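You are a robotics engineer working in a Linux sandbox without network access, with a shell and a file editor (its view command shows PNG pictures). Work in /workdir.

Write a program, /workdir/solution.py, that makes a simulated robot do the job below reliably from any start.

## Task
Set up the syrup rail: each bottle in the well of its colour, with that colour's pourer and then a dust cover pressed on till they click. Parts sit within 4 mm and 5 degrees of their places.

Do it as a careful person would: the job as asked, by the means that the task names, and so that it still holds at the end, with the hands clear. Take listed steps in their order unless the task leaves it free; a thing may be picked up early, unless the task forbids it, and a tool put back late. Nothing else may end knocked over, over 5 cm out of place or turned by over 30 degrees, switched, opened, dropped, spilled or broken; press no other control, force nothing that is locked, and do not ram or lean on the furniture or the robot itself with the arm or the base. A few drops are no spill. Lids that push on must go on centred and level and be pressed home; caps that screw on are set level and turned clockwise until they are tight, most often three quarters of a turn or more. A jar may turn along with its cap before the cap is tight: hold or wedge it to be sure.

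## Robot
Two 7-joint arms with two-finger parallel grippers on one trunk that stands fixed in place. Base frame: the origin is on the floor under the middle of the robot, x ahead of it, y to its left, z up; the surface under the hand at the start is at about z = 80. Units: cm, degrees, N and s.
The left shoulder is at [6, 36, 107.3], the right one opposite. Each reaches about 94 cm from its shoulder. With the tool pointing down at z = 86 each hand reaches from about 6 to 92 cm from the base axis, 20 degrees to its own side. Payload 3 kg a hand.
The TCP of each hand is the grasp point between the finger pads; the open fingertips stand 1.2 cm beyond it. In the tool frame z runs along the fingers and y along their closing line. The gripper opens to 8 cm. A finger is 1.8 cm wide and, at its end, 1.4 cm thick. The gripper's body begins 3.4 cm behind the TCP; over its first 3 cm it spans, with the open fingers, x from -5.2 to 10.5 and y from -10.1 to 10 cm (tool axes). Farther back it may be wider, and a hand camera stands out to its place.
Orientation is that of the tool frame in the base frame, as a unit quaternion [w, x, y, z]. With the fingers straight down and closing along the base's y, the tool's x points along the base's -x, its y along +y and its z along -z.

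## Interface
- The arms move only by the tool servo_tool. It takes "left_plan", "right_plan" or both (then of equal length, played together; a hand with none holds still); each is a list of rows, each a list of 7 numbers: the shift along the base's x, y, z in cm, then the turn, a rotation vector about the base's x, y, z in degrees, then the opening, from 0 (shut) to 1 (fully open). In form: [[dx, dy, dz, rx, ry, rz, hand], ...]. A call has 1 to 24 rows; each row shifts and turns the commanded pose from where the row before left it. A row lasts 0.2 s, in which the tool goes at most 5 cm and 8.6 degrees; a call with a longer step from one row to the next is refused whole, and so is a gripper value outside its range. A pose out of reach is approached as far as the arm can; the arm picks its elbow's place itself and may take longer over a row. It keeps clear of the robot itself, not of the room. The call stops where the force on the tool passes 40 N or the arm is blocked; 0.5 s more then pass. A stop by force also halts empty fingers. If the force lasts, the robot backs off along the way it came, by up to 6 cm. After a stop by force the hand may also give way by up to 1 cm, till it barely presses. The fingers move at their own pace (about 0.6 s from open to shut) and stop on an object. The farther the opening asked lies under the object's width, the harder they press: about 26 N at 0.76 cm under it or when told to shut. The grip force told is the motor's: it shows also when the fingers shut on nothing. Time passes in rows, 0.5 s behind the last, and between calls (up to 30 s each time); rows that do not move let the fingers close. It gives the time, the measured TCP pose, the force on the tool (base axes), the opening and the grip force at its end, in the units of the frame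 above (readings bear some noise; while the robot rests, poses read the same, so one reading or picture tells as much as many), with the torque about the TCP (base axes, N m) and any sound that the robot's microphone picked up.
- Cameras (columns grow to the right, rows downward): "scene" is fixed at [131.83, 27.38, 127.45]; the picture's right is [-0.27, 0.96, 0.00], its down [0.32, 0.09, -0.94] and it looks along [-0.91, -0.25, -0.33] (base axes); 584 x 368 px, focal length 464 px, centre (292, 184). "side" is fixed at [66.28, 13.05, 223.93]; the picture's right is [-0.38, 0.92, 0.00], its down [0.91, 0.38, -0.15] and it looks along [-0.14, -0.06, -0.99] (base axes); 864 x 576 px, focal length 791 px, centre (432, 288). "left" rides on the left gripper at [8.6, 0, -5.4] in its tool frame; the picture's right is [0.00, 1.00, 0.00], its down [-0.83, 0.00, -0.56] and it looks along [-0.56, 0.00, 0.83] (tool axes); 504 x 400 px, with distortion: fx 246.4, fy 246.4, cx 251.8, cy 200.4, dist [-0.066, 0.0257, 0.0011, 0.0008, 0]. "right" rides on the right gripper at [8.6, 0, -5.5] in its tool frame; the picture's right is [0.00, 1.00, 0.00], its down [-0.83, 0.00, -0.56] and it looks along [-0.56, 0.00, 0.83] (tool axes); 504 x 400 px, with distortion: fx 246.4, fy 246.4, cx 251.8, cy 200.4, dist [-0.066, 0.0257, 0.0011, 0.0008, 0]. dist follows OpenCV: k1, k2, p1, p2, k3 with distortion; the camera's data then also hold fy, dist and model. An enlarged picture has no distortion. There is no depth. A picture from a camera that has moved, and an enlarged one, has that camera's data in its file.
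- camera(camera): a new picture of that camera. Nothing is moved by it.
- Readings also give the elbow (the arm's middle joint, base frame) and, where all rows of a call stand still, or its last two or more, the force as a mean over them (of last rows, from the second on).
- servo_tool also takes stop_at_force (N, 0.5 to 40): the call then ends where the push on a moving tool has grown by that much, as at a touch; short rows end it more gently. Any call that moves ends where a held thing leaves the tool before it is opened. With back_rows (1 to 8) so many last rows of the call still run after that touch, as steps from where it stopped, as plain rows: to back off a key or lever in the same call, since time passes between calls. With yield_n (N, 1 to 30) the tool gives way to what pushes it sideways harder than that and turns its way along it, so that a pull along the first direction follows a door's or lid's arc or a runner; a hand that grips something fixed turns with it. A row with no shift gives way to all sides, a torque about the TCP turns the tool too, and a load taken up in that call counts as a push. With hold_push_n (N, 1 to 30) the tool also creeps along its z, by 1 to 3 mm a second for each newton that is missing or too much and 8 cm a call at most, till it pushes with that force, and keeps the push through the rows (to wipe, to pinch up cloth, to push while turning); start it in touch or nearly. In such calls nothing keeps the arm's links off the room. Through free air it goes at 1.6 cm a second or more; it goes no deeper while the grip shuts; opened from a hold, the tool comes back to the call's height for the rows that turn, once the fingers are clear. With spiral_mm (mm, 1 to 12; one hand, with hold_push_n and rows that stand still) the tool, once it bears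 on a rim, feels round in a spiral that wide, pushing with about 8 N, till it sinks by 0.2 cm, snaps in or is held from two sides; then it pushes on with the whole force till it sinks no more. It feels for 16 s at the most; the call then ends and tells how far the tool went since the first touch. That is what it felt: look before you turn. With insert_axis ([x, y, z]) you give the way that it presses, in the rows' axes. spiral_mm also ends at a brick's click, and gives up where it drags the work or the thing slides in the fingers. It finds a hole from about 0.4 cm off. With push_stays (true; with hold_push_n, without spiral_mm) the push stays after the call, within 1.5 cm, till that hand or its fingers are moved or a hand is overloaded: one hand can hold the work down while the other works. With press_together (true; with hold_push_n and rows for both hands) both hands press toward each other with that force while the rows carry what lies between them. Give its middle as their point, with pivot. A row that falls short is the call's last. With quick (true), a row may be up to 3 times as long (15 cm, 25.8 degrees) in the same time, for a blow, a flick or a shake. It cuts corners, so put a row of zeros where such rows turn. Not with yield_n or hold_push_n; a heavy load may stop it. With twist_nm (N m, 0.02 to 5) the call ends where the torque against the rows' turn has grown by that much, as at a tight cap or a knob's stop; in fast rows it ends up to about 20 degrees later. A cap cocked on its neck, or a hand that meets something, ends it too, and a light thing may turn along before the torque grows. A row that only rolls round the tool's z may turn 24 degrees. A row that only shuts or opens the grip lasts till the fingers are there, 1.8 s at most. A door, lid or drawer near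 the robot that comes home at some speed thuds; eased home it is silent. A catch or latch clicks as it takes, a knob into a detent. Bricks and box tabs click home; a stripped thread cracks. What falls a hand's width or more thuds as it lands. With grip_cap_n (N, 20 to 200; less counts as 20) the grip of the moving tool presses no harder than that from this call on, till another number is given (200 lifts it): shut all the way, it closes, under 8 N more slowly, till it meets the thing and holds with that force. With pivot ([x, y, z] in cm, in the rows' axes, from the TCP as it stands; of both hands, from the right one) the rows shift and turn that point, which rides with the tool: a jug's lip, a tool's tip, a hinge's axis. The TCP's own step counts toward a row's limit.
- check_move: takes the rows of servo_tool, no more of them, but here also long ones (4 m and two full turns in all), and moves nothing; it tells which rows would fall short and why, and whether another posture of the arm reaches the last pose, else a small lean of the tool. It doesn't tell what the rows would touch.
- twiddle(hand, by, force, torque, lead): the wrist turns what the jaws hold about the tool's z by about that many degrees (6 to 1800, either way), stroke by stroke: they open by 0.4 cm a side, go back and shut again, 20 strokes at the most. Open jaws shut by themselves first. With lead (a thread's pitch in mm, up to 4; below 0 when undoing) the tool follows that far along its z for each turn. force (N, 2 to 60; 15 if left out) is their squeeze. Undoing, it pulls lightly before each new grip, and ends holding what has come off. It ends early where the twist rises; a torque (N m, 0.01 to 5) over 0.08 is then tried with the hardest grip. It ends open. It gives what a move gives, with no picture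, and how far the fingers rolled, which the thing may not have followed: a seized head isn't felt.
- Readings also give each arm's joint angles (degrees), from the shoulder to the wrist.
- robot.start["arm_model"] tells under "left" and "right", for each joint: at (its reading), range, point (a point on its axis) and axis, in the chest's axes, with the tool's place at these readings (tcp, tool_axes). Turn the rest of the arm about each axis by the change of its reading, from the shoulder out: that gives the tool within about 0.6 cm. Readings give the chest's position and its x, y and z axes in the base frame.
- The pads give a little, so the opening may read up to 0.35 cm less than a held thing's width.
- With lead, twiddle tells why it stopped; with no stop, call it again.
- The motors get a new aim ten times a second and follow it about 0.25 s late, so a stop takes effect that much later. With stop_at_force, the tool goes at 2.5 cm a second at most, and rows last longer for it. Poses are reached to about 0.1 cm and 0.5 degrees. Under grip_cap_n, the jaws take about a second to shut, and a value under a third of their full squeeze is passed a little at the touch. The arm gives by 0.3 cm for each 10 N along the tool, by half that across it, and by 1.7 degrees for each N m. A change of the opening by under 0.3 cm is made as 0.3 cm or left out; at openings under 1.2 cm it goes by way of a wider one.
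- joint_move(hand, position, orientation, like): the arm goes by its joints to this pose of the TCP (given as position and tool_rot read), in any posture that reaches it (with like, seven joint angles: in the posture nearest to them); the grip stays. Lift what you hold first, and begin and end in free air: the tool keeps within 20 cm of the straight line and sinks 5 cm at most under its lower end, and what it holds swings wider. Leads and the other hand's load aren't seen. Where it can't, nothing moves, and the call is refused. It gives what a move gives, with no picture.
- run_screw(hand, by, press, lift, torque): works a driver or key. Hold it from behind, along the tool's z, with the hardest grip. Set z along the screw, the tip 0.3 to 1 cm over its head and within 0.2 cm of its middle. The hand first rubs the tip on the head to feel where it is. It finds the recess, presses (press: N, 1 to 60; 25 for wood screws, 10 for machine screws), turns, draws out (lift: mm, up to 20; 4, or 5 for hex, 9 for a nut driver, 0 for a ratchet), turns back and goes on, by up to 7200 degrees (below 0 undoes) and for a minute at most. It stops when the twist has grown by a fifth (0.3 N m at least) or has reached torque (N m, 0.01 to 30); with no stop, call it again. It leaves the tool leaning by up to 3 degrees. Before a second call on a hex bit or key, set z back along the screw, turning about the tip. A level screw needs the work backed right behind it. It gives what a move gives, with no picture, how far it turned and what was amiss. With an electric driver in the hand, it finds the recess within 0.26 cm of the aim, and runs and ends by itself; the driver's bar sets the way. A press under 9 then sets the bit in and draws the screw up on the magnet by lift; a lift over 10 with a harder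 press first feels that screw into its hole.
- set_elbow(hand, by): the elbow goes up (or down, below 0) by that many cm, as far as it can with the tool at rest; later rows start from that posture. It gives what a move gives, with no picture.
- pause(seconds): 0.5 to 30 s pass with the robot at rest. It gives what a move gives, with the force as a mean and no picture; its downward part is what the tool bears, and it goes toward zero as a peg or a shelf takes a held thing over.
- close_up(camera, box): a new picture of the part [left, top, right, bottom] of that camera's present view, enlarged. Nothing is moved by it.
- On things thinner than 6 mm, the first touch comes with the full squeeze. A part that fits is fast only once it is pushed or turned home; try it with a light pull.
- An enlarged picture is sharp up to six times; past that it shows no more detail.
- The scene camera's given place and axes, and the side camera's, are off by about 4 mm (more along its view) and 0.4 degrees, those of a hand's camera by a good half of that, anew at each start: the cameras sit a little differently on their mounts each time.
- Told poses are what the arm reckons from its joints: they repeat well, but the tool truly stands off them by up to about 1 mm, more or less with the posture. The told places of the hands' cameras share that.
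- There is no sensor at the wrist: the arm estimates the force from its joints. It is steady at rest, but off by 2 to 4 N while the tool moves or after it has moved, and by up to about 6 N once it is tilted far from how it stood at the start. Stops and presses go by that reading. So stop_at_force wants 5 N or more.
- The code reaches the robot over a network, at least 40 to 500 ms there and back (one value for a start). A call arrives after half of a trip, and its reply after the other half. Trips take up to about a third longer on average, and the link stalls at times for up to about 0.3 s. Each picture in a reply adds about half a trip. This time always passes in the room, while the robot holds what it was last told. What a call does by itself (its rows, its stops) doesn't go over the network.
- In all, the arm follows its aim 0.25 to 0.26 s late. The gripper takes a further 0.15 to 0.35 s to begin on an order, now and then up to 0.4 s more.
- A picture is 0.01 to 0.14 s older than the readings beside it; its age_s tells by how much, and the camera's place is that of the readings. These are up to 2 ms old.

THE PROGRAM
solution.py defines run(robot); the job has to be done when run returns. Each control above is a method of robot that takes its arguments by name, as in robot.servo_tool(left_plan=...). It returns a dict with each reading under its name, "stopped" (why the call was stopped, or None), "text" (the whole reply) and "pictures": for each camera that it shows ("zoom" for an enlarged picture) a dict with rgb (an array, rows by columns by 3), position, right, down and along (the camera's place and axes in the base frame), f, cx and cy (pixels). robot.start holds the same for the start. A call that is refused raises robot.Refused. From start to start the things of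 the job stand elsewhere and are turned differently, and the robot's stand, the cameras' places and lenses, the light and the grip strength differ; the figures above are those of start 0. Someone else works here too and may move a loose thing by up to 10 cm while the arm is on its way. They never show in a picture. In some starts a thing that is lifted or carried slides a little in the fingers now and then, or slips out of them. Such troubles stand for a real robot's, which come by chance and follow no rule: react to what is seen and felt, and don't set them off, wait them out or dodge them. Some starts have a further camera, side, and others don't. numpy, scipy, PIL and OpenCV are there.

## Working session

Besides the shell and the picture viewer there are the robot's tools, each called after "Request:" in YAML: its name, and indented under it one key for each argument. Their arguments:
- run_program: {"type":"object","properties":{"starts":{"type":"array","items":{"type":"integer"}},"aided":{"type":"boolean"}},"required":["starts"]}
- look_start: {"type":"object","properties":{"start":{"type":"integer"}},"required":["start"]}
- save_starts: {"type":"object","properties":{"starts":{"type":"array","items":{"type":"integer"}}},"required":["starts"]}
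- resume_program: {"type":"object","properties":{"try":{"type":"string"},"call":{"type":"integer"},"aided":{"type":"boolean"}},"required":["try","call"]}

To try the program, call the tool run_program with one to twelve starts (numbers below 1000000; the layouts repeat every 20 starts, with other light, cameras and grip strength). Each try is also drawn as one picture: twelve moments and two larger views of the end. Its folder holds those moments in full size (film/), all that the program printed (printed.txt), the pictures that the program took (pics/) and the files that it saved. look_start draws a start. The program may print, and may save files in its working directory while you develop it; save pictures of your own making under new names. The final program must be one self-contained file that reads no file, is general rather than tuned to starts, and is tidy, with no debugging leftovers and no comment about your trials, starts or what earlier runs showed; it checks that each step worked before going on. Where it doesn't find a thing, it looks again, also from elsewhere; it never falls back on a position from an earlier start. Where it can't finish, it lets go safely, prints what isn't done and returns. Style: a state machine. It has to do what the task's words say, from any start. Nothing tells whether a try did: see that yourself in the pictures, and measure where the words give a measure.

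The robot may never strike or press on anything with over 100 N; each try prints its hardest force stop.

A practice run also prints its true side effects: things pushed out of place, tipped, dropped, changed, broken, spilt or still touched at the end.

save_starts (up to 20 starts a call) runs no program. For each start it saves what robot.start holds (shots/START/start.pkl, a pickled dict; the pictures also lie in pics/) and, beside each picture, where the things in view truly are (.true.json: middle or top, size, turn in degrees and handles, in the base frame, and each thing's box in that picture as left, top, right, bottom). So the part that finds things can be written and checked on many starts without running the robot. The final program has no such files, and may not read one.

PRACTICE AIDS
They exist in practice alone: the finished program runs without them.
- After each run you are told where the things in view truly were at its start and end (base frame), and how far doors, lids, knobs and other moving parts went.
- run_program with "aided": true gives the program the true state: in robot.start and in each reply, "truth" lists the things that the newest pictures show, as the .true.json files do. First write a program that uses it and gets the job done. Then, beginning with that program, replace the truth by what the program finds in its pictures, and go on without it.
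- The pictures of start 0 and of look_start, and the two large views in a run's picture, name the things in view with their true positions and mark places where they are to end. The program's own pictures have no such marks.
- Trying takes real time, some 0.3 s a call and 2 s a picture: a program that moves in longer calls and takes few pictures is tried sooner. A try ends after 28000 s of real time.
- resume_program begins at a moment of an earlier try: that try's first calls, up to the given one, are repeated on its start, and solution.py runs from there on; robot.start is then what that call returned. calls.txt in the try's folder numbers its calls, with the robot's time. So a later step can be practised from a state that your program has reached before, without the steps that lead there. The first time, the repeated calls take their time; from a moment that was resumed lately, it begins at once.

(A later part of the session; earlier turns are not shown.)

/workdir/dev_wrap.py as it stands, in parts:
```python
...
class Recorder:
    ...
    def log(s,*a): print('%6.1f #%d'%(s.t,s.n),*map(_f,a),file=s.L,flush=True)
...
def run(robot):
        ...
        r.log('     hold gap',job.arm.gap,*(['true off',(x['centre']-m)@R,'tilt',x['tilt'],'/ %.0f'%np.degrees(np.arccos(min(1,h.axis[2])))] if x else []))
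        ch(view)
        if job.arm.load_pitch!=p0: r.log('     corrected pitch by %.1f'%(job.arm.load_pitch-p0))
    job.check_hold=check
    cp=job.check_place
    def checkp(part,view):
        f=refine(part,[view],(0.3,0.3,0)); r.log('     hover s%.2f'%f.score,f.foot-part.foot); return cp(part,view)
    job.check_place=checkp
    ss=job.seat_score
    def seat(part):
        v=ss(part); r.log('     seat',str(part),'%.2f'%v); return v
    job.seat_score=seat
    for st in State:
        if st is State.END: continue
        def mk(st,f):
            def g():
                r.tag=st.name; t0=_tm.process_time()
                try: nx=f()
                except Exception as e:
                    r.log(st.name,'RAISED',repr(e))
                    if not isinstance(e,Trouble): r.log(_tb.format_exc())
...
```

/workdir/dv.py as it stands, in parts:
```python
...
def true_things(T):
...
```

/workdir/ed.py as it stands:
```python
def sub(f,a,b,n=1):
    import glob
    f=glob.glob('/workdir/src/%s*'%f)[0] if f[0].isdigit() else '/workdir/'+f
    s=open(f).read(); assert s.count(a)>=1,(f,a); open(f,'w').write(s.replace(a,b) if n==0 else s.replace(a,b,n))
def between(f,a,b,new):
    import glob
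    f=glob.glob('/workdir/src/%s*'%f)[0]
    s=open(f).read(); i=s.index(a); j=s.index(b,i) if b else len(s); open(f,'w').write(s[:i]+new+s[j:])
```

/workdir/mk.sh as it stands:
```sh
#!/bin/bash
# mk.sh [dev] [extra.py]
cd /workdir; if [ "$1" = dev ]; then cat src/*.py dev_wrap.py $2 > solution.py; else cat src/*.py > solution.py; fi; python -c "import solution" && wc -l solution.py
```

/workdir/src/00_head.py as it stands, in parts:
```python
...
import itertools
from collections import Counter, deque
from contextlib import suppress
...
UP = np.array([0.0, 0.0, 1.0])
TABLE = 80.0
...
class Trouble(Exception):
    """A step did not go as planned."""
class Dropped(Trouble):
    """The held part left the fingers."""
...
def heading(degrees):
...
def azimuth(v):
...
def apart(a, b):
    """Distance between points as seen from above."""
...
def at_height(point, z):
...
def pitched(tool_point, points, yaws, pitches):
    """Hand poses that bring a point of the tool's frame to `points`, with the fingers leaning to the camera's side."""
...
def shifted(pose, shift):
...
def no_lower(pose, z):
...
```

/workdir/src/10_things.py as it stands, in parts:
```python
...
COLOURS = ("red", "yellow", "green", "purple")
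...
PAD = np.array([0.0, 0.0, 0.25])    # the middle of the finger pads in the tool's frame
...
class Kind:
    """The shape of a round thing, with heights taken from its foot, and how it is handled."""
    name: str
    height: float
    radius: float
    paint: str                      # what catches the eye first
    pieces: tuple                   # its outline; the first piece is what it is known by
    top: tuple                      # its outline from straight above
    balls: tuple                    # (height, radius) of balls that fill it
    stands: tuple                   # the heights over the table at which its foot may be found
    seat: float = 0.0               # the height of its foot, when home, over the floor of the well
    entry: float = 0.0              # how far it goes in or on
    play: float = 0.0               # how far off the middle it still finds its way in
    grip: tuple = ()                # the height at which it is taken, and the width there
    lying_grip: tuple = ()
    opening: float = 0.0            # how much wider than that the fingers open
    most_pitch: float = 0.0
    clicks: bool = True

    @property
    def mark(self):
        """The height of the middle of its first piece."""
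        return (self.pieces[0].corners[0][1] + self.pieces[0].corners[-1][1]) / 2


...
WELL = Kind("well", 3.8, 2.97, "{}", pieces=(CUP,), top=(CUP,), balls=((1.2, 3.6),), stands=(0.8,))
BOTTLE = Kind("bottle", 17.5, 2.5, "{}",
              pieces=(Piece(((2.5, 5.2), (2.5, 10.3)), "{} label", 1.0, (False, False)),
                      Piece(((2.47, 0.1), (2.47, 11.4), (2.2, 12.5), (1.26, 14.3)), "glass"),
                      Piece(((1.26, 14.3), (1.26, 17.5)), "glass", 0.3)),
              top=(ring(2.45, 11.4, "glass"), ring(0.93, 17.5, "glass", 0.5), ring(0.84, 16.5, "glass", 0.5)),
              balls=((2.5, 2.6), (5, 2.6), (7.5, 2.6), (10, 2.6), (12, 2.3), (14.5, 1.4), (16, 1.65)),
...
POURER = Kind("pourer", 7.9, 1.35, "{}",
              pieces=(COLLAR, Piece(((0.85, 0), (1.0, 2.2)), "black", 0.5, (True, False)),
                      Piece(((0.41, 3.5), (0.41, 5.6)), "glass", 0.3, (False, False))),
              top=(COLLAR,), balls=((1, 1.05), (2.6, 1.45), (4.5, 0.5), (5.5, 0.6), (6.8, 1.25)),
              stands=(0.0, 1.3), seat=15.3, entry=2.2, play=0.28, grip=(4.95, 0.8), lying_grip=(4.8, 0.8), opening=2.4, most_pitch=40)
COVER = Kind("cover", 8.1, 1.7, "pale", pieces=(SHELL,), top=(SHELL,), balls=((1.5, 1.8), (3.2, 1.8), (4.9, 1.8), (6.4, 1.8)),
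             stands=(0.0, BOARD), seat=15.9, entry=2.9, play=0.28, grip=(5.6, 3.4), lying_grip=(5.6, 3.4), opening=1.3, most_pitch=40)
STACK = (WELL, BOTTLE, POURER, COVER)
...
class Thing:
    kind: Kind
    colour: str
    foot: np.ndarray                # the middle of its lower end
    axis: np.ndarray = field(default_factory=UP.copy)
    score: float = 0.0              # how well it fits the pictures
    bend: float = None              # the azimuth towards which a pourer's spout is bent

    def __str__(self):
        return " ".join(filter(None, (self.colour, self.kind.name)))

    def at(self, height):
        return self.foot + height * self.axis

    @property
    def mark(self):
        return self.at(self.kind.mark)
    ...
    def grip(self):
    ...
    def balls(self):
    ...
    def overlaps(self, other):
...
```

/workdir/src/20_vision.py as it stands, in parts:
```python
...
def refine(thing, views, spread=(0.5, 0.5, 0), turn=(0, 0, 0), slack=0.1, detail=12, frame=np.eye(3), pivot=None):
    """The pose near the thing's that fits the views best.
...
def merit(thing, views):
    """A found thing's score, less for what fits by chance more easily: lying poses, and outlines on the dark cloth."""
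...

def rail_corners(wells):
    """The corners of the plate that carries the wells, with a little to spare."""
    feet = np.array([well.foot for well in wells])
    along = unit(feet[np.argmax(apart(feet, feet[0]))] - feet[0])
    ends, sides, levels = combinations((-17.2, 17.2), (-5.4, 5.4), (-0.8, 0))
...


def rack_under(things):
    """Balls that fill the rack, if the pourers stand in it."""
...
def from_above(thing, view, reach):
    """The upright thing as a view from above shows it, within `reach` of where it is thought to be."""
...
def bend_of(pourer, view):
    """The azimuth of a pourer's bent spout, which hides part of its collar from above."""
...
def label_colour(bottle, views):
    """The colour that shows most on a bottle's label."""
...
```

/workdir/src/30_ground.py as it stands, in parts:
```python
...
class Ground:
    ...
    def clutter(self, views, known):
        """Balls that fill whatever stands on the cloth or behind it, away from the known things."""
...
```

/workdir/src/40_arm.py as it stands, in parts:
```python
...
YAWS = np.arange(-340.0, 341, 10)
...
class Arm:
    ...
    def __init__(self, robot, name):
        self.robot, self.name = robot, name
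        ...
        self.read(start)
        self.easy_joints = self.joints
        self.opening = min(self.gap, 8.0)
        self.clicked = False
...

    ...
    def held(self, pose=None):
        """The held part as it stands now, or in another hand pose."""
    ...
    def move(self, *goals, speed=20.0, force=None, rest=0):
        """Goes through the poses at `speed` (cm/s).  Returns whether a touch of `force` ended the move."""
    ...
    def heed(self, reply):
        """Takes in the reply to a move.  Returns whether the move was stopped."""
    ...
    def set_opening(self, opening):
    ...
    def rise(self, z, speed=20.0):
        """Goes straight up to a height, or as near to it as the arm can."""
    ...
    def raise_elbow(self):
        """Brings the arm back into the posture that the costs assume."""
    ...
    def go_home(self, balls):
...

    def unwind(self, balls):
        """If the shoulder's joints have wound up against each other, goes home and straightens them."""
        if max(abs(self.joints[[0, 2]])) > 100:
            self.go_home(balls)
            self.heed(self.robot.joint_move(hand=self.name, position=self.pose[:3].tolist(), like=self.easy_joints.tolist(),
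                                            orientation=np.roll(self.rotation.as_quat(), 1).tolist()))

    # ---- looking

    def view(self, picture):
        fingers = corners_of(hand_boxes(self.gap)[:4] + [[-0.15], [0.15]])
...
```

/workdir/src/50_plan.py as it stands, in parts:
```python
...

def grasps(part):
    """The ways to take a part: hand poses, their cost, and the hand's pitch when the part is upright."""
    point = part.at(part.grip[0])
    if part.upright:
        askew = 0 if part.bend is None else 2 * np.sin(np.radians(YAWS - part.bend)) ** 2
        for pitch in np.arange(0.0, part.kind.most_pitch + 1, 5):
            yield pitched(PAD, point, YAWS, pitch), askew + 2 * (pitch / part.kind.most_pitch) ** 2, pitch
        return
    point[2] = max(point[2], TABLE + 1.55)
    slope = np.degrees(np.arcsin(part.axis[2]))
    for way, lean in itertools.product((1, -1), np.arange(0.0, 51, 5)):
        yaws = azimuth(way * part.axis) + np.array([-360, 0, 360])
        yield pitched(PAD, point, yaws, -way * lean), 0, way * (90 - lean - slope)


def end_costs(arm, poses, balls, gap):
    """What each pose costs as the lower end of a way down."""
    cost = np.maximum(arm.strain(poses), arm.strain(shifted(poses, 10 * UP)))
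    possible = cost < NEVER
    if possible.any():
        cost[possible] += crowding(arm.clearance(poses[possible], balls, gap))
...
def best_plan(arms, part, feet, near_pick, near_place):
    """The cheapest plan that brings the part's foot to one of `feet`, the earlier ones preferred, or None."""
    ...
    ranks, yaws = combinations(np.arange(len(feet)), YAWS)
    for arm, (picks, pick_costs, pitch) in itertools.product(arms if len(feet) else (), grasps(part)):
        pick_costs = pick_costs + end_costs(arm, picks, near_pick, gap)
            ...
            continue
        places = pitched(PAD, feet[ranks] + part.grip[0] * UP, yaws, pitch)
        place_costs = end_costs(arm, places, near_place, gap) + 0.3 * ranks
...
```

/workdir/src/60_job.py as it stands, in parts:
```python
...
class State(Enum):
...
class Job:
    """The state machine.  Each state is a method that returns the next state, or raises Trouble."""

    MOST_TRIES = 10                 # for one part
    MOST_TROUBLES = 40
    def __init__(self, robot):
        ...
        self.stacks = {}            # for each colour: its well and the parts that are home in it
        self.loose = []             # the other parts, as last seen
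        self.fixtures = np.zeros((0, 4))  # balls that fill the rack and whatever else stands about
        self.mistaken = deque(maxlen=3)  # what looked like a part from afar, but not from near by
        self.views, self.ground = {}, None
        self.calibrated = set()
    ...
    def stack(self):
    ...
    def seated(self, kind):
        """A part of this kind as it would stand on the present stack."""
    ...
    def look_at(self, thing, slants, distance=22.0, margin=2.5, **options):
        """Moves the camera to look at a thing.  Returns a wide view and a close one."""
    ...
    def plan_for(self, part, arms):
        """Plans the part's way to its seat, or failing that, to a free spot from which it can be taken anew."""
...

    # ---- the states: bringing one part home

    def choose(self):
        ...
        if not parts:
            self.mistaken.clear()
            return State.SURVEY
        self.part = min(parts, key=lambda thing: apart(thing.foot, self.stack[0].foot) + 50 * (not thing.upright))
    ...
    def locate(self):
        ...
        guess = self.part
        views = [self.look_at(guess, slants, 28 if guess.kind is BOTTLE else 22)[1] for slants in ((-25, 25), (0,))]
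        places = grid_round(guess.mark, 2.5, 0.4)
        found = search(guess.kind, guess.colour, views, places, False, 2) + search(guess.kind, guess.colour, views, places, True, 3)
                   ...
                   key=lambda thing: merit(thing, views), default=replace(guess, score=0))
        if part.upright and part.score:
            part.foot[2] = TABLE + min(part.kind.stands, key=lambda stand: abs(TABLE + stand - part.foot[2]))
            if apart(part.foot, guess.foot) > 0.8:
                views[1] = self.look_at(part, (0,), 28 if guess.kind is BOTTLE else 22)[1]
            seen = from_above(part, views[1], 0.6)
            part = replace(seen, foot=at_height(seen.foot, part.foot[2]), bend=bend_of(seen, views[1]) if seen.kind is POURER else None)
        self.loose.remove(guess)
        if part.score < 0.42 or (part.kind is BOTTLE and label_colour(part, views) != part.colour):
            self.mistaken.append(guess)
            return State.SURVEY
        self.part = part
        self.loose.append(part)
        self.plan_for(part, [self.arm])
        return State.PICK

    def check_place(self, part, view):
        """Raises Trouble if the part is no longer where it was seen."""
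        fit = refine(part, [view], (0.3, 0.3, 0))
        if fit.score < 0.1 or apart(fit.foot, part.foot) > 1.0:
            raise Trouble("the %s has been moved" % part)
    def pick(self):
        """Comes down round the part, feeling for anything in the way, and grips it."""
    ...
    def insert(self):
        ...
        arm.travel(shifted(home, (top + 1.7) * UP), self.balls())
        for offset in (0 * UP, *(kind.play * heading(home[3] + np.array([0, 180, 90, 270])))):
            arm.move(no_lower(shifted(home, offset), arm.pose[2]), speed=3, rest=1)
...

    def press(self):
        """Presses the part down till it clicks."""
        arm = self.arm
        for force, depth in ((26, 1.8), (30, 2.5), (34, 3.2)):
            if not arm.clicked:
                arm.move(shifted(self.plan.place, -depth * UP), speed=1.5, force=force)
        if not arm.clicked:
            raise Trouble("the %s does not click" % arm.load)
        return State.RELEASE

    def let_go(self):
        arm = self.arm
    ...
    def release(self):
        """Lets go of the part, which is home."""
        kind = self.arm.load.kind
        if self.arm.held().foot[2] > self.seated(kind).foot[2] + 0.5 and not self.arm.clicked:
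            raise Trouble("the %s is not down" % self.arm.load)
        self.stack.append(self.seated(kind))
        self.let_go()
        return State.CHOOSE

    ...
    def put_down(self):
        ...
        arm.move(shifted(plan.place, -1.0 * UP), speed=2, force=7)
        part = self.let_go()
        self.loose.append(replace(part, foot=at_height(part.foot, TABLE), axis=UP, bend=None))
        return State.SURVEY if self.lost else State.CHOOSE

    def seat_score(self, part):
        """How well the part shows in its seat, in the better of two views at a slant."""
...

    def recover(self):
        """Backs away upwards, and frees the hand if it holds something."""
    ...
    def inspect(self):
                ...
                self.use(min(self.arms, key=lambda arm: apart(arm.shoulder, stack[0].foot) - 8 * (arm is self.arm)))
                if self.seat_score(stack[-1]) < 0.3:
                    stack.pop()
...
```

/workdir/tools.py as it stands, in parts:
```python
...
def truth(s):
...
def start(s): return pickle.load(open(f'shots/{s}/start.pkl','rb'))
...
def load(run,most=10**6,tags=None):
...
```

```bash
cd /workdir && cp -r src src_v2 && cat > /tmp/e.py <<'EOF'
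from ed import *
# things
sub('10','''    bend: float = None              # the azimuth towards which a pourer's spout is bent
''','''    bend: float = None              # the azimuth towards which a pourer's spout is bent
    upside_down: bool = False       # a standing cover that was felt to be closed below
''')
sub('10','''    most_pitch: float = 0.0
''','''    most_pitch: float = 0.0
    least_score: float = 0.42       # how well it has to fit from near by
''')
sub('10',"opening=1.3, most_pitch=40)","opening=1.3, most_pitch=40,\n             least_score=0.55)")
# vision
sub('20','''def rail_corners(''','''def right_way_round(cover, views):
    """A lying cover or the same turned end for end, whichever fits better; only the rounded top tells them apart."""
    ways = cover, replace(cover, foot=cover.at(COVER.height), axis=-cover.axis)
    ways = [refine(way, views, (0.2, 0.2, 0.2), (2, 2, 2), 0.08) for way in ways]
    ways = [refine(way, views, (0.05, 0.05, 0.05), (0.5, 0.5, 0.5), 0.04) for way in ways]
    return replace(max(ways, key=lambda way: way.score), score=cover.score)


def rail_corners(''')
# plan
between('50','def grasps(part):','def end_costs','''def grasps(part):
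    """The ways to take a part: hand poses, their cost, and the hand's pitch and height when it is set down."""
    height = part.grip[0]
    point = part.at(height)
    if part.upside_down:            # it is laid down first
        for way, lean in itertools.product((1, -1), (40, 45, 50)):
            yield pitched(PAD, point, YAWS, way * lean), 0, way * (lean - 90), part.kind.radius
    elif part.upright:
        askew = 0 if part.bend is None else 2 * np.sin(np.radians(YAWS - part.bend)) ** 2
        for pitch in np.arange(0.0, part.kind.most_pitch + 1, 5):
            yield pitched(PAD, point, YAWS, pitch), askew + 2 * (pitch / part.kind.most_pitch) ** 2, pitch, height
    else:
        point[2] = max(point[2], TABLE + 1.55)
        slope = np.degrees(np.arcsin(part.axis[2]))
        for way, lean in itertools.product((1, -1), np.arange(0.0, 51, 5)):
            yaws = azimuth(way * part.axis) + np.array([-360, 0, 360])
            yield pitched(PAD, point, yaws, -way * lean), 0, way * (90 - lean - slope), height


''')
sub('50',"(picks, pick_costs, pitch) in","(picks, pick_costs, pitch, height) in")
sub('50',"feet[ranks] + part.grip[0] * UP","feet[ranks] + height * UP")
# job
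sub('60',"        self.mistaken = deque(maxlen=3)  # what looked like a part from afar, but not from near by\n","        self.decoys = []            # what looks like a part from afar, but is none\n")
sub('00',"from collections import Counter, deque","from collections import Counter")
sub('60',"        if part.upright:\n            self.plan = best_plan(arms, part, self.seated","        if part.upright and not part.upside_down:\n            self.plan = best_plan(arms, part, self.seated")
between('60',"        self.loose = []\n        for thing in sorted(found","    # ---- the states: bringing",'''        found = [thing for thing in found if self.believable(thing, views)]
        self.loose = []
        for thing in sorted(found, key=lambda thing: -merit(thing, views) * 0.4 ** self.doubts(thing)):
            if wanted[thing.kind, thing.colour] and not any(thing.overlaps(other) for other in placed + self.loose):
                wanted[thing.kind, thing.colour] -= 1
                self.loose.append(thing)
        if first_time:
            self.decoys = [thing for thing in found if apart(self.balls(), thing.mark).min() > 8]
            self.fixtures = np.r_[self.ground.clutter(views, self.balls()), rack_under(self.loose)]
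        return State.CHOOSE

    def believable(self, thing, views):
        """Whether a find can be a part."""
        return (merit(thing, views) > 0.2
                and not np.any(apart(self.fixtures[self.fixtures[:, 2] > TABLE + 4], thing.mark) < 2)
                and (thing.kind is not BOTTLE or label_colour(thing, views) == thing.colour))

    def doubts(self, thing):
        """How often such a find at this place has turned out to be something else."""
        return sum(decoy.kind is thing.kind and apart(decoy.mark, thing.mark) < 3 for decoy in self.decoys)

''')
sub('60',"            self.mistaken.clear()\n            return State.SURVEY","            return State.SURVEY")
sub('60',"        self.mistaken.clear()\n","")
between('60',"        if part.upright and part.score:","    def check_place",'''        if part.upright and part.score:
            part.foot[2] = TABLE + min(part.kind.stands, key=lambda stand: abs(TABLE + stand - part.foot[2]))
            if apart(part.foot, guess.foot) > 0.8:
                views[1] = self.look_at(part, (0,), distance)[1]
            seen = from_above(part, views[1], 0.6)
            part = replace(seen, foot=at_height(seen.foot, part.foot[2]), upside_down=guess.upside_down,
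                           bend=bend_of(seen, views[1]) if seen.kind is POURER else None)
        elif part.kind is COVER:
            part = right_way_round(part, views)
        self.loose.remove(guess)
        if part.score < part.kind.least_score or (part.kind is BOTTLE and label_colour(part, views) != part.colour):
            self.decoys.append(guess)
            return State.SURVEY
        self.part = part
        self.loose.append(part)
        self.plan_for(part, [self.arm])
        return State.PICK

''')
sub('60','''        views = [self.look_at(guess, slants, 28 if guess.kind is BOTTLE else 22)[1] for slants in ((-25, 25), (0,))]
''','''        distance = 28 if guess.kind is BOTTLE else 22
        views = [self.look_at(guess, slants, distance)[1] for slants in ((-25, 25), (0,))]
''')
between('60',"        for offset in (0 * UP, *(kind.play","    def press",'''        missing = np.inf
        for offset in (0 * UP, *(kind.play * heading(home[3] + np.array([0, 180, 90, 270])))):
            arm.move(no_lower(shifted(home, offset), arm.pose[2]), speed=3, rest=1)
            if not arm.move(shifted(home, offset + (kind.entry + 0.6) * UP), speed=5, force=10):
                arm.move(shifted(home, offset - 0.6 * UP), speed=1.5, force=12)
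            missing = min(missing, arm.pose[2] - home[2])
            if arm.clicked or missing < 0.7 * kind.entry:
                self.plan.place = shifted(home, offset)
                return State.PRESS
            arm.move(shifted(arm.pose, 0.8 * UP), speed=5)
        arm.load.upside_down = kind is COVER and missing > 2 * kind.entry
        raise Trouble("the %s does not go in" % arm.load)

''')
between('60',"    def press(self):","    def let_go",'''    def press(self):
        """Presses a pourer or a cover down till it clicks."""
        arm = self.arm
        for force, depth in ((26, 1.8), (30, 2.5), (34, 3.2)):
            if arm.load.kind.clicks and not arm.clicked:
                arm.move(shifted(self.plan.place, -depth * UP), speed=1.5, force=force)
        if arm.load.kind.clicks and not arm.clicked:
            raise Trouble("the %s does not click" % arm.load)
        return State.RELEASE

''')
between('60',"        kind = self.arm.load.kind\n        if self.arm.held().foot[2] >","        self.let_go()\n        return State.CHOOSE","        self.stack.append(self.seated(self.arm.load.kind))\n")
sub('60','''        part = self.let_go()
        self.loose.append(replace(part, foot=at_height(part.foot, TABLE), axis=UP, bend=None))
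''','''        part = self.let_go()
        self.loose.append(replace(part, bend=None, upside_down=part.upside_down and part.upright))
''')
between('60',"    def seat_score(self, part):","    def recover",'''    def shows_in_seat(self, part):
        """Whether the part is seen in its seat, in one of two views at a slant."""
        for second in (False, True):
            view = self.look_at(part, (-25, 25), 26, shun=self.arm.pose[3] if second else None)[1]
            fit = refine(part, [view], (0.2, 0.2, 0.3))
            if fit.score > 0.3 and apart(fit.foot, part.foot) < 0.8:
                return True
        return False

    def trace(self):
        """After a drop: takes hold of the part if it has fallen into its seat, and else looks for it on the table."""
        arm, part = self.arm, self.seated(self.part.kind)
        over_seat = self.to_seat and apart(arm.pose, part.foot) < 4
        arm.set_opening(arm.gap + 4)
        arm.rise(max(arm.pose[2] + 6, TABLE + 28), 10)
        if not over_seat or not self.shows_in_seat(part):
            return State.SURVEY
        if arm.clicked:
            self.stack.append(part)
            return State.CHOOSE
        self.part, self.plan.pick = part, self.plan.place
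        self.loose.append(part)
        return State.PICK

''')
sub('60',"if self.seat_score(stack[-1]) < 0.3:","if not self.shows_in_seat(stack[-1]):")
sub('60',"MOST_TRIES = 10 ","MOST_TRIES = 14 ")
sub('dev_wrap.py','''    ss=job.seat_score
    def seat(part):
        v=ss(part); r.log('     seat',str(part),'%.2f'%v); return v
    job.seat_score=seat
''','''    ss=job.shows_in_seat
    def seat(part):
        f=G['refine']; got=[]
        def g(*a,**k):
            o=f(*a,**k); got.append(o.score); return o
        G['refine']=g
        try: v=ss(part)
        finally: G['refine']=f
        r.log('     seat',str(part),v,'%.2f'%max(got)); return v
    job.shows_in_seat=seat
''')
EOF
python /tmp/e.py 2>&1 || PYTHONPATH=. python /tmp/e.py; ./mk.sh; grep -h "LOCATE > PICK" runs/016_*/log.txt | awk '{k=($7 ~ /cover/ || $6 ~ /cover/)?"cover":($7 ~ /bottle/?"bottle":"pourer"); for(i=1;i<=NF;i++) if($i ~ /^s[0-9]/) print k,$i}' | sort | awk '{if($1!=p){printf "\n%s:",$1;p=$1;n=0} if(n++<5) printf " %s",$2}'; echo; cat t8.py | head -40; head -3 runs/016_start4/joints.txt; grep -n "joint_move" runs/016_*/log.txt
```

```text
1338 solution.py

bottle: s0.67 s0.67 s0.68 s0.70 s0.71
cover: s0.69 s0.84 s0.84 s0.86 s0.86
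pourer: s0.85 s0.85 s0.86 s0.86 s0.86
from dv import *
class R: pass
for s in range(int(sys.argv[1]),int(sys.argv[2])):
    r=R(); r.start=start(s); J=Job(r); T=true_things(truth(s)); t0=time.time()
    for a in J.arms: a.gap=0
    J.stacks={t.colour:[t] for t in T if t.kind is WELL}; J.loose=[t for t in T if t.kind is not WELL]
    P=[t for t in J.loose if t.kind is POURER]; n=np.cross(unit(P[0].foot-P[1].foot),UP); n*=-np.sign(n[0])
    for t in P: t.bend=azimuth(n)
    J.use=lambda a:None; out=''
    if len(J.loose)<12: print(s,'missing'); continue
    J.ground=R(); J.ground.free_spots=lambda *a:np.zeros((0,3))
    for k in range(12):
        J.choose(); p=J.plan
        if p is None: out+=' NONE'
        else:
            st,tw,be=[x for x in p.arm.posture(np.array([p.pick,p.place]))[2:5]]
            out+=' %s%d:%.0f'%(p.arm.name[0],np.hypot(*p.place[4:]),p.cost)+('(s%d/%d t%d b%d c%.1f/%.1f)'%(*st,tw[0],be[0],p.arm.clearance(p.pick[None],J.balls(J.part),J.part.grip[1]+J.part.kind.opening)[0],p.arm.clearance(p.place[None],J.balls(J.part,*J.stack),J.part.grip[1]+J.part.kind.opening)[0]) if k in(4,8) else '')
        J.loose.remove(J.part); J.stack.append(J.seated(J.part.kind))
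    print(s,out,'%.0fs'%(time.time()-t0))
1;SURVEY;right;[31.91, -53.96, 118.34];[0.001, -0.706, 0.708, 0.001];[12.1, -54.9, -31.0, 140.2, -24.7, 90.5, -97.0];8.0
2;ELBOW;right;by 4.4 got 3.9 moved 0.04;[-18.5, -45.8, -11.5, 141.5, -8.2, 83.8, -115.6];4.9
3;SURVEY;left;[57.95, 14.16, 107.95];[0.0, 0.002, 1.0, 0.001];[17.9, 2.3, 5.0, 114.4, -0.3, 63.3, 22.9];8.0
runs/016_start11/log.txt:89: 479.9 #259      joint_move [40.6, -73.2, -41.1, 137.5, -41.0, 105.9, -77.1]
runs/016_start11/log.txt:100: 523.8 #284      joint_move [40.5, -73.3, -41.0, 137.3, -40.8, 105.8, -77.3]
runs/016_start4/log.txt:90: 445.4 #257      joint_move [40.3, -72.5, -40.8, 137.4, -40.8, 105.7, -76.8]
runs/016_start4/log.txt:127: 655.8 #379      joint_move [40.3, -73.3, -40.9, 137.5, -40.9, 105.8, -77.0]
```

```bash
cd /workdir && grep -c "def right_way_round" src/20_vision.py; grep -c "upside_down" src/*.py; grep -n "mistaken\|seat_score" src/*.py dev_wrap.py; awk -F';' '$3=="right" && $2!="ELBOW"{print $1,$2,$4,$6}' runs/016_start4/joints.txt | awk 'NR%4==1' | cut -c1-130 | head -40
```

```text
1
src/00_head.py:0
src/10_things.py:1
src/20_vision.py:0
src/30_ground.py:0
src/40_arm.py:0
src/50_plan.py:1
src/60_job.py:4
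1 SURVEY [31.91, -53.96, 118.34] [12.1, -54.9, -31.0, 140.2, -24.7, 90.5, -97.0]
20 SURVEY [46.62, -12.21, 114.56] [2.7, -18.0, 29.9, 125.1, -6.7, 70.9, -86.8]
28 CALIBRATE [64.37, -1.04, 99.99] [28.1, 26.7, 3.2, 92.0, -1.4, 61.2, 32.9]
179 LOCATE [51.42, -28.32, 98.73] [-0.8, -6.6, 14.6, 139.1, -16.7, 51.8, -65.4]
186 CARRY [51.56, -35.09, 95.94] [-5.7, 0.4, 9.1, 133.6, -7.7, 59.8, -21.9]
192 INSERT [69.45, 2.07, 105.52] [-2.9, 34.6, 43.7, 86.2, -29.4, 54.7, -163.3]
196 PRESS [69.53, 2.26, 101.04] [-2.4, 36.9, 41.9, 89.5, -31.8, 48.5, -161.1]
202 LOCATE [45.86, -20.85, 98.69] [-23.3, -26.7, 50.0, 155.1, 17.3, 33.0, -148.0]
210 PICK [52.2, -23.2, 86.45] [-102.7, -20.5, 121.5, 140.0, 33.4, 33.2, 1.9]
217 INSERT [69.32, -5.83, 105.32] [-124.0, -34.9, 138.5, 80.3, 23.4, 73.3, 53.0]
221 PRESS [69.46, -5.9, 101.25] [-122.4, -37.4, 137.1, 83.9, 26.7, 68.5, 51.0]
258 SURVEY [46.94, -35.01, 113.99] [61.4, -35.2, -41.4, 132.5, -40.0, 87.1, -56.5]
267 CHOOSE [32.04, -54.01, 118.19] [25.8, -62.3, -37.3, 139.1, -32.7, 96.4, -87.4]
303 PICK [60.27, -29.63, 86.72] [9.2, 25.8, 4.7, 114.1, -30.5, 61.8, -36.4]
307 CARRY [62.49, 8.96, 97.01] [17.0, 29.6, 25.0, 102.7, -51.9, 32.1, -113.1]
313 INSERT [69.43, 10.21, 111.68] [15.4, 32.5, 30.8, 78.7, -39.2, 50.9, -132.3]
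317 PRESS [69.51, 10.23, 102.26] [15.4, 37.0, 28.4, 85.2, -47.1, 40.8, -124.6]
321 LOCATE [60.76, -35.82, 108.5] [-25.5, -0.8, 25.7, 117.3, 0.3, 63.3, -169.9]
329 PICK [59.89, -35.71, 91.46] [-27.9, 12.9, 28.2, 129.3, -9.8, 39.4, 57.1]
334 CARRY [70.1, -9.91, 109.04] [0.7, 28.4, 28.3, 79.6, -13.5, 75.3, 109.6]
340 INSERT [69.34, -5.86, 111.59] [1.2, 31.6, 34.4, 72.7, -17.6, 80.7, 84.4]
344 PRESS [69.39, -5.86, 101.5] [1.2, 34.1, 31.8, 83.6, -18.9, 67.6, 85.7]
348 CHOOSE [31.88, -54.03, 118.35] [-14.7, -46.5, -14.1, 141.5, -10.5, 84.1, -113.4]
376 SURVEY [48.21, -18.48, 114.7] [7.7, -18.4, 18.4, 126.6, -9.7, 72.5, -81.9]
434 SURVEY [65.05, -1.46, 113.99] [14.3, 19.0, 24.3, 87.7, -27.8, 69.1, -104.4]
```

```bash
cd /workdir && cat > /tmp/e.py <<'EOF'
from ed import *
between('40',"    def unwind(self, balls):","    # ---- looking",'''    def unwind(self, balls):
        """If the shoulder's joints have wound up against each other, goes home and straightens them."""
        if max(abs(self.joints[[0, 2]])) > 95:
            self.go_home(balls)
            easy = [0, -45, 0, 140, 0, 85, float(self.joints[6])]
            self.heed(self.robot.joint_move(hand=self.name, position=self.pose[:3].tolist(), like=easy,
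                                            orientation=np.roll(self.rotation.as_quat(), 1).tolist()))
            self.raise_elbow()

''')
sub('40',"        self.easy_joints = self.joints\n","")
EOF
PYTHONPATH=. python /tmp/e.py; cat > t19.py <<'EOF'
# planner for lying / upside-down parts
from dv import *
class R: pass
r=R(); r.start=start(4); J=Job(r)
for a in J.arms: a.gap=0
T=true_things(truth(4)); J.stacks={t.colour:[t] for t in T if t.kind is WELL}; J.loose=[]
spots=np.array([[x,y,80.] for x in(50,56) for y in(-20,-10,0,10,20)])
for kind in(BOTTLE,POURER,COVER):
  for p in([47,0],[55,-5],[58,25],[50,-45],[76,-25],[78,0]):
    out=''
    for az in list(range(0,360,30))+[None]:
        if az is None: t=Thing(kind,'red',np.array([*p,80.]),upside_down=True)
        else: ax=heading(float(az)); t=Thing(kind,'red',np.array([*p,80+kind.radius])-ax*kind.height/2,ax)
        if az is None and kind is not COVER: continue
        pl=best_plan(J.arms,t,spots,J.balls(),J.balls())
        out+=' %9s'%('-' if not pl else '%s%d/%d:%.0f'%(pl.arm.name[0],np.hypot(*pl.pick[4:]),np.hypot(*pl.place[4:]),pl.cost))
    print(kind.name,p,out)
EOF
time python t19.py
```

```text
bottle [47, 0]   r20/70:2  r20/70:2  l20/70:2   l0/90:2   l0/90:2   r5/85:1   r0/90:1   r0/90:1   r0/90:1   r0/90:1  r10/80:1  r15/75:1
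bottle [55, -5]    r5/85:2  r15/75:2  l20/70:2  l10/79:2   r0/90:1  r10/80:1   r5/85:1   r0/90:1   r5/85:1  r10/80:1  r10/80:1  r15/75:1
bottle [58, 25]   l20/70:2  l20/70:2  l20/70:2  l10/79:2   l0/90:2   l0/90:2   l0/90:2  r20/70:1  r20/70:2  r20/70:3  l25/65:7   l5/85:5
bottle [50, -45]   r20/70:3  r25/65:7  r25/65:7   r0/90:2   r0/90:2   r0/90:1   r0/90:1   r0/90:2  r20/70:1  r15/75:1  r20/70:1  r20/70:1
bottle [76, -25]    r5/85:2         - r25/65:10   r0/90:2  r10/80:1  r15/74:1  r15/75:1  r15/75:0  r14/75:0  r15/75:1  r10/80:1   r5/85:2
bottle [78, 0]          -         -         -         - l10/79:12 l10/79:14 r10/80:13 r25/65:12         -         -         -         -
pourer [47, 0]   r20/70:2  r20/70:2  l20/70:3  l25/65:4  l20/70:5  r15/74:4  r20/70:5  l15/75:6  r20/70:4  r20/70:3  r20/70:2  r20/70:2
pourer [55, -5]  r45/45:10  r10/80:9  l20/70:6  l20/70:3  r50/40:6  r20/70:3  l20/70:4  l20/70:4  r25/65:5  r20/70:2  r15/75:4  r25/65:3
pourer [58, 25]   l25/65:3  l15/74:8  l25/65:2  l20/70:3  l25/65:4  l20/70:6  r25/65:2  r20/70:1  r20/70:2  r15/74:8  r25/65:7         -
pourer [50, -45]   r20/70:3  r50/40:6  r50/40:6  r50/40:7  r15/74:8 r10/80:13  r15/75:6  r25/65:5  r20/70:2  r20/70:1  r20/70:2  r20/70:2
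pourer [76, -25]   r15/74:8         -         -  r45/44:8  r20/70:2  r20/70:1  r15/75:3  r20/70:2  r20/70:1  r20/70:1  r20/70:2  r15/75:6
pourer [78, 0]          -         -         -         -         -         -         -         -         -         -         -         -
cover [47, 0]   r20/70:2  r20/70:2  l20/70:2  r45/45:2  r45/44:2  r10/80:2  r15/75:3  l10/80:4  l45/45:3  r15/75:3  r15/75:1  r20/70:1  l45/45:3
cover [55, -5]    r0/90:8   r5/85:6  l10/79:5  l15/74:2  r45/44:3  r15/74:1  r10/80:3  l15/75:3  l45/45:3  r15/75:1  r10/80:3  r15/75:2  r44/44:3
cover [58, 25]   l20/70:3  l10/79:7  l20/70:2  l15/74:2  l25/65:4  l20/70:5  r25/65:2  r20/70:0  r20/70:1  r15/74:8  r20/70:7 l40/50:12  l45/45:2
cover [50, -45]   r20/70:3  r45/45:3  r45/44:3  r45/44:4  r45/44:5   r0/90:7  r15/75:4  r25/65:5  r20/70:1  r20/70:1  r20/70:1  r20/70:1  r45/44:2
cover [76, -25]   r10/80:5         -         -  r45/44:5  r15/74:1  r15/74:1  r15/75:1  r15/75:1  r20/70:1  r20/70:1  r15/75:2  r10/80:4  r45/44:3
cover [78, 0]          -         -         -         -         -         -  r5/85:13  r5/85:15         -  r5/85:18         -         -  r45/44:4
real	0m44.899s
user	0m44.920s
sys	0m0.092s
```

```bash
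cd /workdir && cat > inj.py <<'EOF'
def dev_setup(r,job):
    G=globals(); rng=np.random.default_rng(int(abs(r.start['left_position'][0]*100+r.start['right_position'][1]*1000))+SEED)
    plan={}
    for kind,n in DROPS.items():
        for c in rng.choice(4,n,replace=False): plan[kind,COLOURS[c]]=rng.choice(['CARRY','INSERT'],p=[1-PSEAT,PSEAT])
    r.log('INJECT',str(plan))
    def hook(arm):
        f=arm.servo
        def servo(rows,**o):
            key=arm.load and (arm.load.kind.name,job.colour)
            w=plan.get(key)
            if w==r.tag and ((w=='CARRY' and len(rows)>=4 and rng.random()<.7) or (w=='INSERT' and o)):
                del plan[key]; k=int(rng.integers(1,len(rows))); op=min(1,(arm.gap+1.0)/8)
                rows=[list(x) for x in rows[:k+2]]
                for x in rows[k:]: x[6]=op
                rows=rows[:16]+[[0]*6+[op]]*2
                f(rows); r.log('INJECTED drop',str(key),w,arm.pose[:3])
                if w=='INSERT':
                    part,arm.load=arm.load,None; raise Dropped('injected')
                return f([[0]*7]*4)
            return f(rows,**o)
        arm.servo=servo
    for a in job.arms: hook(a)
    rw=G['right_way_round']; left=[FLIPS]
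    def flip(c,v):
        o=rw(c,v)
        if left[0]: left[0]-=1; r.log('INJECTED flip'); o=replace(o,foot=o.at(8.1),axis=-o.axis)
        return o
    G['right_way_round']=flip
EOF
cat > /tmp/p.py <<'EOF'
SEED=1; DROPS={'bottle':1,'pourer':2,'cover':2}; PSEAT=0.25; FLIPS=1
EOF
cat inj.py /tmp/p.py > x.py; ./mk.sh dev x.py
```

```text
1463 solution.py
```

Request:
run_program:
  starts: [1,2,3,5,6]
  aided: true

```text
start 1: the program ran to its end; ended at 965 s after 480 calls; force stops 0; side effects: none; picture: runs/017_start1/film.png
truly, at the start (base frame, cm): syrup rail middle [62.0, 6.5, 82.3], turned -77.0 degrees; grenadine syrup bottle middle [58.6, 31.9, 89.6], turned -86.0 degrees; honey syrup bottle middle [50.2, 41.5, 89.6], turned -106.0 degrees; mint syrup bottle middle [59.2, 40.9, 89.6], turned -89.0 degrees; violet syrup bottle middle [49.6, 32.5, 89.6], turned -98.0 degrees; red pourer middle [53.5, -30.0, 85.3], turned -79.0 degrees; clear dust cover middle [59.5, -16.5, 84.9], turned -79.0 degrees; yellow pourer middle [51.1, -18.2, 85.3], turned -79.0 degrees; clear dust cover middle [60.7, -22.4, 84.9], turned -79.0 degrees; green pourer middle [54.7, -35.9, 85.3], turned -79.0 degrees; clear dust cover middle [61.9, -28.3, 84.9], turned -79.0 degrees; purple pourer middle [52.3, -24.1, 85.3], turned -79.0 degrees; clear dust cover middle [63.1, -34.2, 84.9], turned -79.0 degrees; bottle cap middle [90.1, 33.6, 111.2], turned -102.0 degrees; pourer board middle [57.3, -26.2, 81.7], turned -79.0 degrees; green liqueur bottle middle [90.1, 33.6, 96.7], turned -102.0 degrees
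truly, at the end (base frame, cm): syrup rail middle [62.0, 6.5, 82.3], turned -77.0 degrees; grenadine syrup bottle middle [74.0, 13.3, 82.5], turned -141.0 degrees; honey syrup bottle middle [61.0, 10.4, 89.5], turned -106.0 degrees; mint syrup bottle middle [63.0, 2.5, 89.5], turned -87.0 degrees; violet syrup bottle middle [64.7, -5.3, 89.5], turned -112.0 degrees; red pourer middle [53.5, -30.0, 85.3], turned -78.0 degrees; clear dust cover middle [61.0, 10.4, 100.8], turned 1.0 degrees; yellow pourer middle [61.0, 10.4, 100.1], turned -59.0 degrees; clear dust cover middle [63.0, 2.5, 100.8], turned -77.0 degrees; green pourer middle [63.0, 2.5, 100.1], turned 11.0 degrees; clear dust cover middle [64.7, -5.3, 100.8], turned -130.0 degrees; purple pourer middle [64.7, -5.3, 100.1], turned -79.0 degrees; clear dust cover middle [63.0, -34.2, 84.9], turned -78.0 degrees

start 2: the program ran to its end; ended at 1326 s after 715 calls; force stops 0; side effects: syr pourer yellow on the floor; picture: runs/017_start2/film.png
truly, at the start (base frame, cm): syrup rail middle [60.0, 6.1, 82.3], turned -91.0 degrees; grenadine syrup bottle middle [62.4, 30.1, 89.6], turned -82.0 degrees; honey syrup bottle middle [53.4, 39.0, 89.6], turned -102.0 degrees; mint syrup bottle middle [62.4, 39.1, 89.6], turned -85.0 degrees; violet syrup bottle middle [53.4, 30.0, 89.6], turned -94.0 degrees; red pourer middle [51.3, -28.8, 85.3], turned -111.0 degrees; clear dust cover middle [63.6, -20.7, 84.9], turned -111.0 degrees; yellow pourer middle [55.7, -17.6, 85.3], turned -111.0 degrees; clear dust cover middle [61.4, -26.3, 84.9], turned -111.0 degrees; green pourer middle [49.1, -34.4, 85.3], turned -111.0 degrees; clear dust cover middle [59.2, -31.9, 84.9], turned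 -111.0 degrees; purple pourer middle [53.5, -23.2, 85.3], turned -111.0 degrees; clear dust cover middle [57.0, -37.5, 84.9], turned -111.0 degrees; pourer board middle [56.6, -27.6, 81.7], turned -111.0 degrees; syrup bottle board middle [57.9, 34.5, 80.4], turned -90.0 degrees; bottle cap middle [71.5, 46.4, 91.6], turned -80.0 degrees
truly, at the end (base frame, cm): syrup rail middle [60.0, 6.1, 82.3], turned -91.0 degrees; grenadine syrup bottle middle [60.1, 18.0, 89.5], turned -84.0 degrees; honey syrup bottle middle [60.2, 10.1, 89.5], turned -34.0 degrees; mint syrup bottle middle [60.0, 2.0, 89.5], turned -83.0 degrees; violet syrup bottle middle [59.7, -6.0, 89.5], turned -93.0 degrees; red pourer middle [60.1, 18.0, 100.1], turned -2.0 degrees; clear dust cover middle [68.4, -17.1, 82.3], turned -38.0 degrees; yellow pourer middle [29.0, -0.6, 1.3], turned -147.0 degrees; clear dust cover middle [60.1, 18.0, 100.8], turned -2.0 degrees; green pourer middle [60.0, 2.0, 100.1], turned -113.0 degrees; clear dust cover middle [60.0, 2.0, 100.8], turned -113.0 degrees; purple pourer middle [59.7, -6.0, 100.1], turned -152.0 degrees; clear dust cover middle [59.7, -6.0, 100.8], turned -113.0 degrees

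start 3: the program ran to its end; ended at 845 s after 480 calls; force stops 0; side effects: none; picture: runs/017_start3/film.png
truly, at the start (base frame, cm): syrup rail middle [62.7, 4.4, 82.3], turned -115.0 degrees; grenadine syrup bottle middle [59.2, 32.6, 89.6], turned -78.0 degrees; honey syrup bottle middle [49.6, 41.0, 89.6], turned -98.0 degrees; mint syrup bottle middle [58.6, 41.6, 89.6], turned -81.0 degrees; violet syrup bottle middle [50.2, 32.0, 89.6], turned -90.0 degrees; red pourer middle [47.7, -32.8, 85.3], turned -90.0 degrees; clear dust cover middle [56.1, -20.8, 84.9], turned -90.0 degrees; yellow pourer middle [47.6, -20.8, 85.3], turned -90.0 degrees; clear dust cover middle [56.1, -26.8, 84.9], turned -90.0 degrees; green pourer middle [47.7, -38.8, 85.3], turned -90.0 degrees; clear dust cover middle [56.2, -32.8, 84.9], turned -90.0 degrees; purple pourer middle [47.6, -26.8, 85.3], turned -90.0 degrees; clear dust cover middle [56.2, -38.8, 84.9], turned -90.0 degrees; pourer board middle [52.1, -29.8, 81.7], turned -90.0 degrees; bottle cap middle [90.1, 33.6, 111.2], turned -102.0 degrees; shot glass middle [73.0, -38.0, 83.0], turned -90.0 degrees
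truly, at the end (base frame, cm): syrup rail middle [62.8, 4.3, 82.3], turned -114.0 degrees; grenadine syrup bottle middle [67.7, 15.2, 89.5], turned -75.0 degrees; honey syrup bottle middle [64.4, 7.9, 89.5], turned -96.0 degrees; mint syrup bottle middle [61.1, 0.6, 89.5], turned -75.0 degrees; violet syrup bottle middle [57.7, -6.7, 89.5], turned -97.0 degrees; red pourer middle [47.5, -33.1, 85.3], turned -89.0 degrees; clear dust cover middle [64.4, 7.9, 100.8], turned -32.0 degrees; yellow pourer middle [64.4, 7.9, 100.1], turned -87.0 degrees; clear dust cover middle [61.1, 0.6, 100.8], turned -85.0 degrees; green pourer middle [61.1, 0.6, 100.1], turned -87.0 degrees; clear dust cover middle [57.7, -6.7, 100.8], turned -89.0 degrees; purple pourer middle [57.7, -6.7, 100.1], turned -149.0 degrees; clear dust cover middle [56.0, -39.0, 84.9], turned -89.0 degrees

start 5: the program ran to its end; ended at 739 s after 443 calls; force stops 0; side effects: none; picture: runs/017_start5/film.png
truly, at the start (base frame, cm): syrup rail middle [63.9, 5.4, 82.3], turned -77.0 degrees; grenadine syrup bottle middle [61.6, 32.5, 89.6], turned -83.0 degrees; honey syrup bottle middle [52.7, 41.7, 89.6], turned -103.0 degrees; mint syrup bottle middle [61.7, 41.5, 89.6], turned -86.0 degrees; violet syrup bottle middle [52.6, 32.7, 89.6], turned -95.0 degrees; red pourer middle [55.5, -33.2, 85.3], turned -94.0 degrees; clear dust cover middle [64.8, -21.8, 84.9], turned -94.0 degrees; yellow pourer middle [56.3, -21.2, 85.3], turned -94.0 degrees; clear dust cover middle [64.4, -27.8, 84.9], turned -94.0 degrees; green pourer middle [55.1, -39.2, 85.3], turned -94.0 degrees; clear dust cover middle [64.0, -33.8, 84.9], turned -94.0 degrees; purple pourer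 middle [55.9, -27.2, 85.3], turned -94.0 degrees; clear dust cover middle [63.6, -39.7, 84.9], turned -94.0 degrees; pourer board middle [60.2, -30.5, 81.7], turned -94.0 degrees; syrup bottle board middle [57.2, 37.1, 80.4], turned -91.0 degrees; shot glass middle [73.0, -38.0, 83.0], turned -90.0 degrees
truly, at the end (base frame, cm): syrup rail middle [63.9, 5.4, 82.3], turned -77.0 degrees; grenadine syrup bottle middle [61.1, 17.1, 89.5], turned -80.0 degrees; honey syrup bottle middle [63.1, 9.3, 89.5], turned -104.0 degrees; mint syrup bottle middle [78.9, 8.9, 82.6], turned -76.0 degrees; violet syrup bottle middle [66.8, -6.2, 89.5], turned -136.0 degrees; red pourer middle [61.1, 17.1, 100.1], turned -3.0 degrees; clear dust cover middle [61.1, 17.1, 100.8], turned -23.0 degrees; yellow pourer middle [63.1, 9.3, 100.1], turned -10.0 degrees; clear dust cover middle [63.1, 9.3, 100.8], turned 6.0 degrees; green pourer middle [55.1, -39.2, 85.3], turned -94.0 degrees; clear dust cover middle [66.8, -6.2, 100.8], turned -95.0 degrees; purple pourer middle [66.8, -6.2, 100.1], turned -91.0 degrees; clear dust cover middle [63.6, -39.7, 84.9], turned -94.0 degrees

start 6: the program ran to its end; ended at 951 s after 484 calls; force stops 0; side effects: none; picture: runs/017_start6/film.png
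truly, at the start (base frame, cm): syrup rail middle [65.0, 3.4, 82.3], turned -93.0 degrees; grenadine syrup bottle middle [61.2, 30.4, 89.6], turned -73.0 degrees; honey syrup bottle middle [50.9, 38.0, 89.6], turned -93.0 degrees; mint syrup bottle middle [59.8, 39.3, 89.6], turned -76.0 degrees; violet syrup bottle middle [52.3, 29.1, 89.6], turned -85.0 degrees; red pourer middle [52.3, -30.9, 85.3], turned -102.0 degrees; clear dust cover middle [63.2, -21.0, 84.9], turned -102.0 degrees; yellow pourer middle [54.9, -19.2, 85.3], turned -102.0 degrees; clear dust cover middle [61.9, -26.9, 84.9], turned -102.0 degrees; green pourer middle [51.0, -36.8, 85.3], turned -102.0 degrees; clear dust cover middle [60.6, -32.7, 84.9], turned -102.0 degrees; purple pourer middle [53.6, -25.0, 85.3], turned -102.0 degrees; clear dust cover middle [59.3, -38.6, 84.9], turned -102.0 degrees; pourer board middle [57.3, -28.9, 81.7], turned -102.0 degrees; shot glass middle [73.0, -38.0, 83.0], turned -90.0 degrees; syrup bottle board middle [56.0, 34.2, 80.4], turned -81.0 degrees
truly, at the end (base frame, cm): syrup rail middle [65.0, 3.4, 82.3], turned -93.0 degrees; grenadine syrup bottle middle [65.8, 15.3, 89.5], turned -70.0 degrees; honey syrup bottle middle [65.1, 7.4, 89.5], turned -94.0 degrees; mint syrup bottle middle [64.6, -0.6, 89.5], turned -81.0 degrees; violet syrup bottle middle [64.4, -8.5, 89.5], turned -125.0 degrees; red pourer middle [65.8, 15.3, 100.1], turned -12.0 degrees; clear dust cover middle [65.8, 15.3, 100.8], turned -9.0 degrees; yellow pourer middle [65.1, 7.4, 100.1], turned -102.0 degrees; clear dust cover middle [65.1, 7.4, 100.8], turned -2.0 degrees; green pourer middle [64.6, -0.6, 100.1], turned -72.0 degrees; clear dust cover middle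 [64.6, -0.6, 100.8], turned -103.0 degrees; purple pourer middle [64.4, -8.5, 100.1], turned -122.0 degrees; clear dust cover middle [64.4, -8.5, 100.8], turned -100.0 degrees
```

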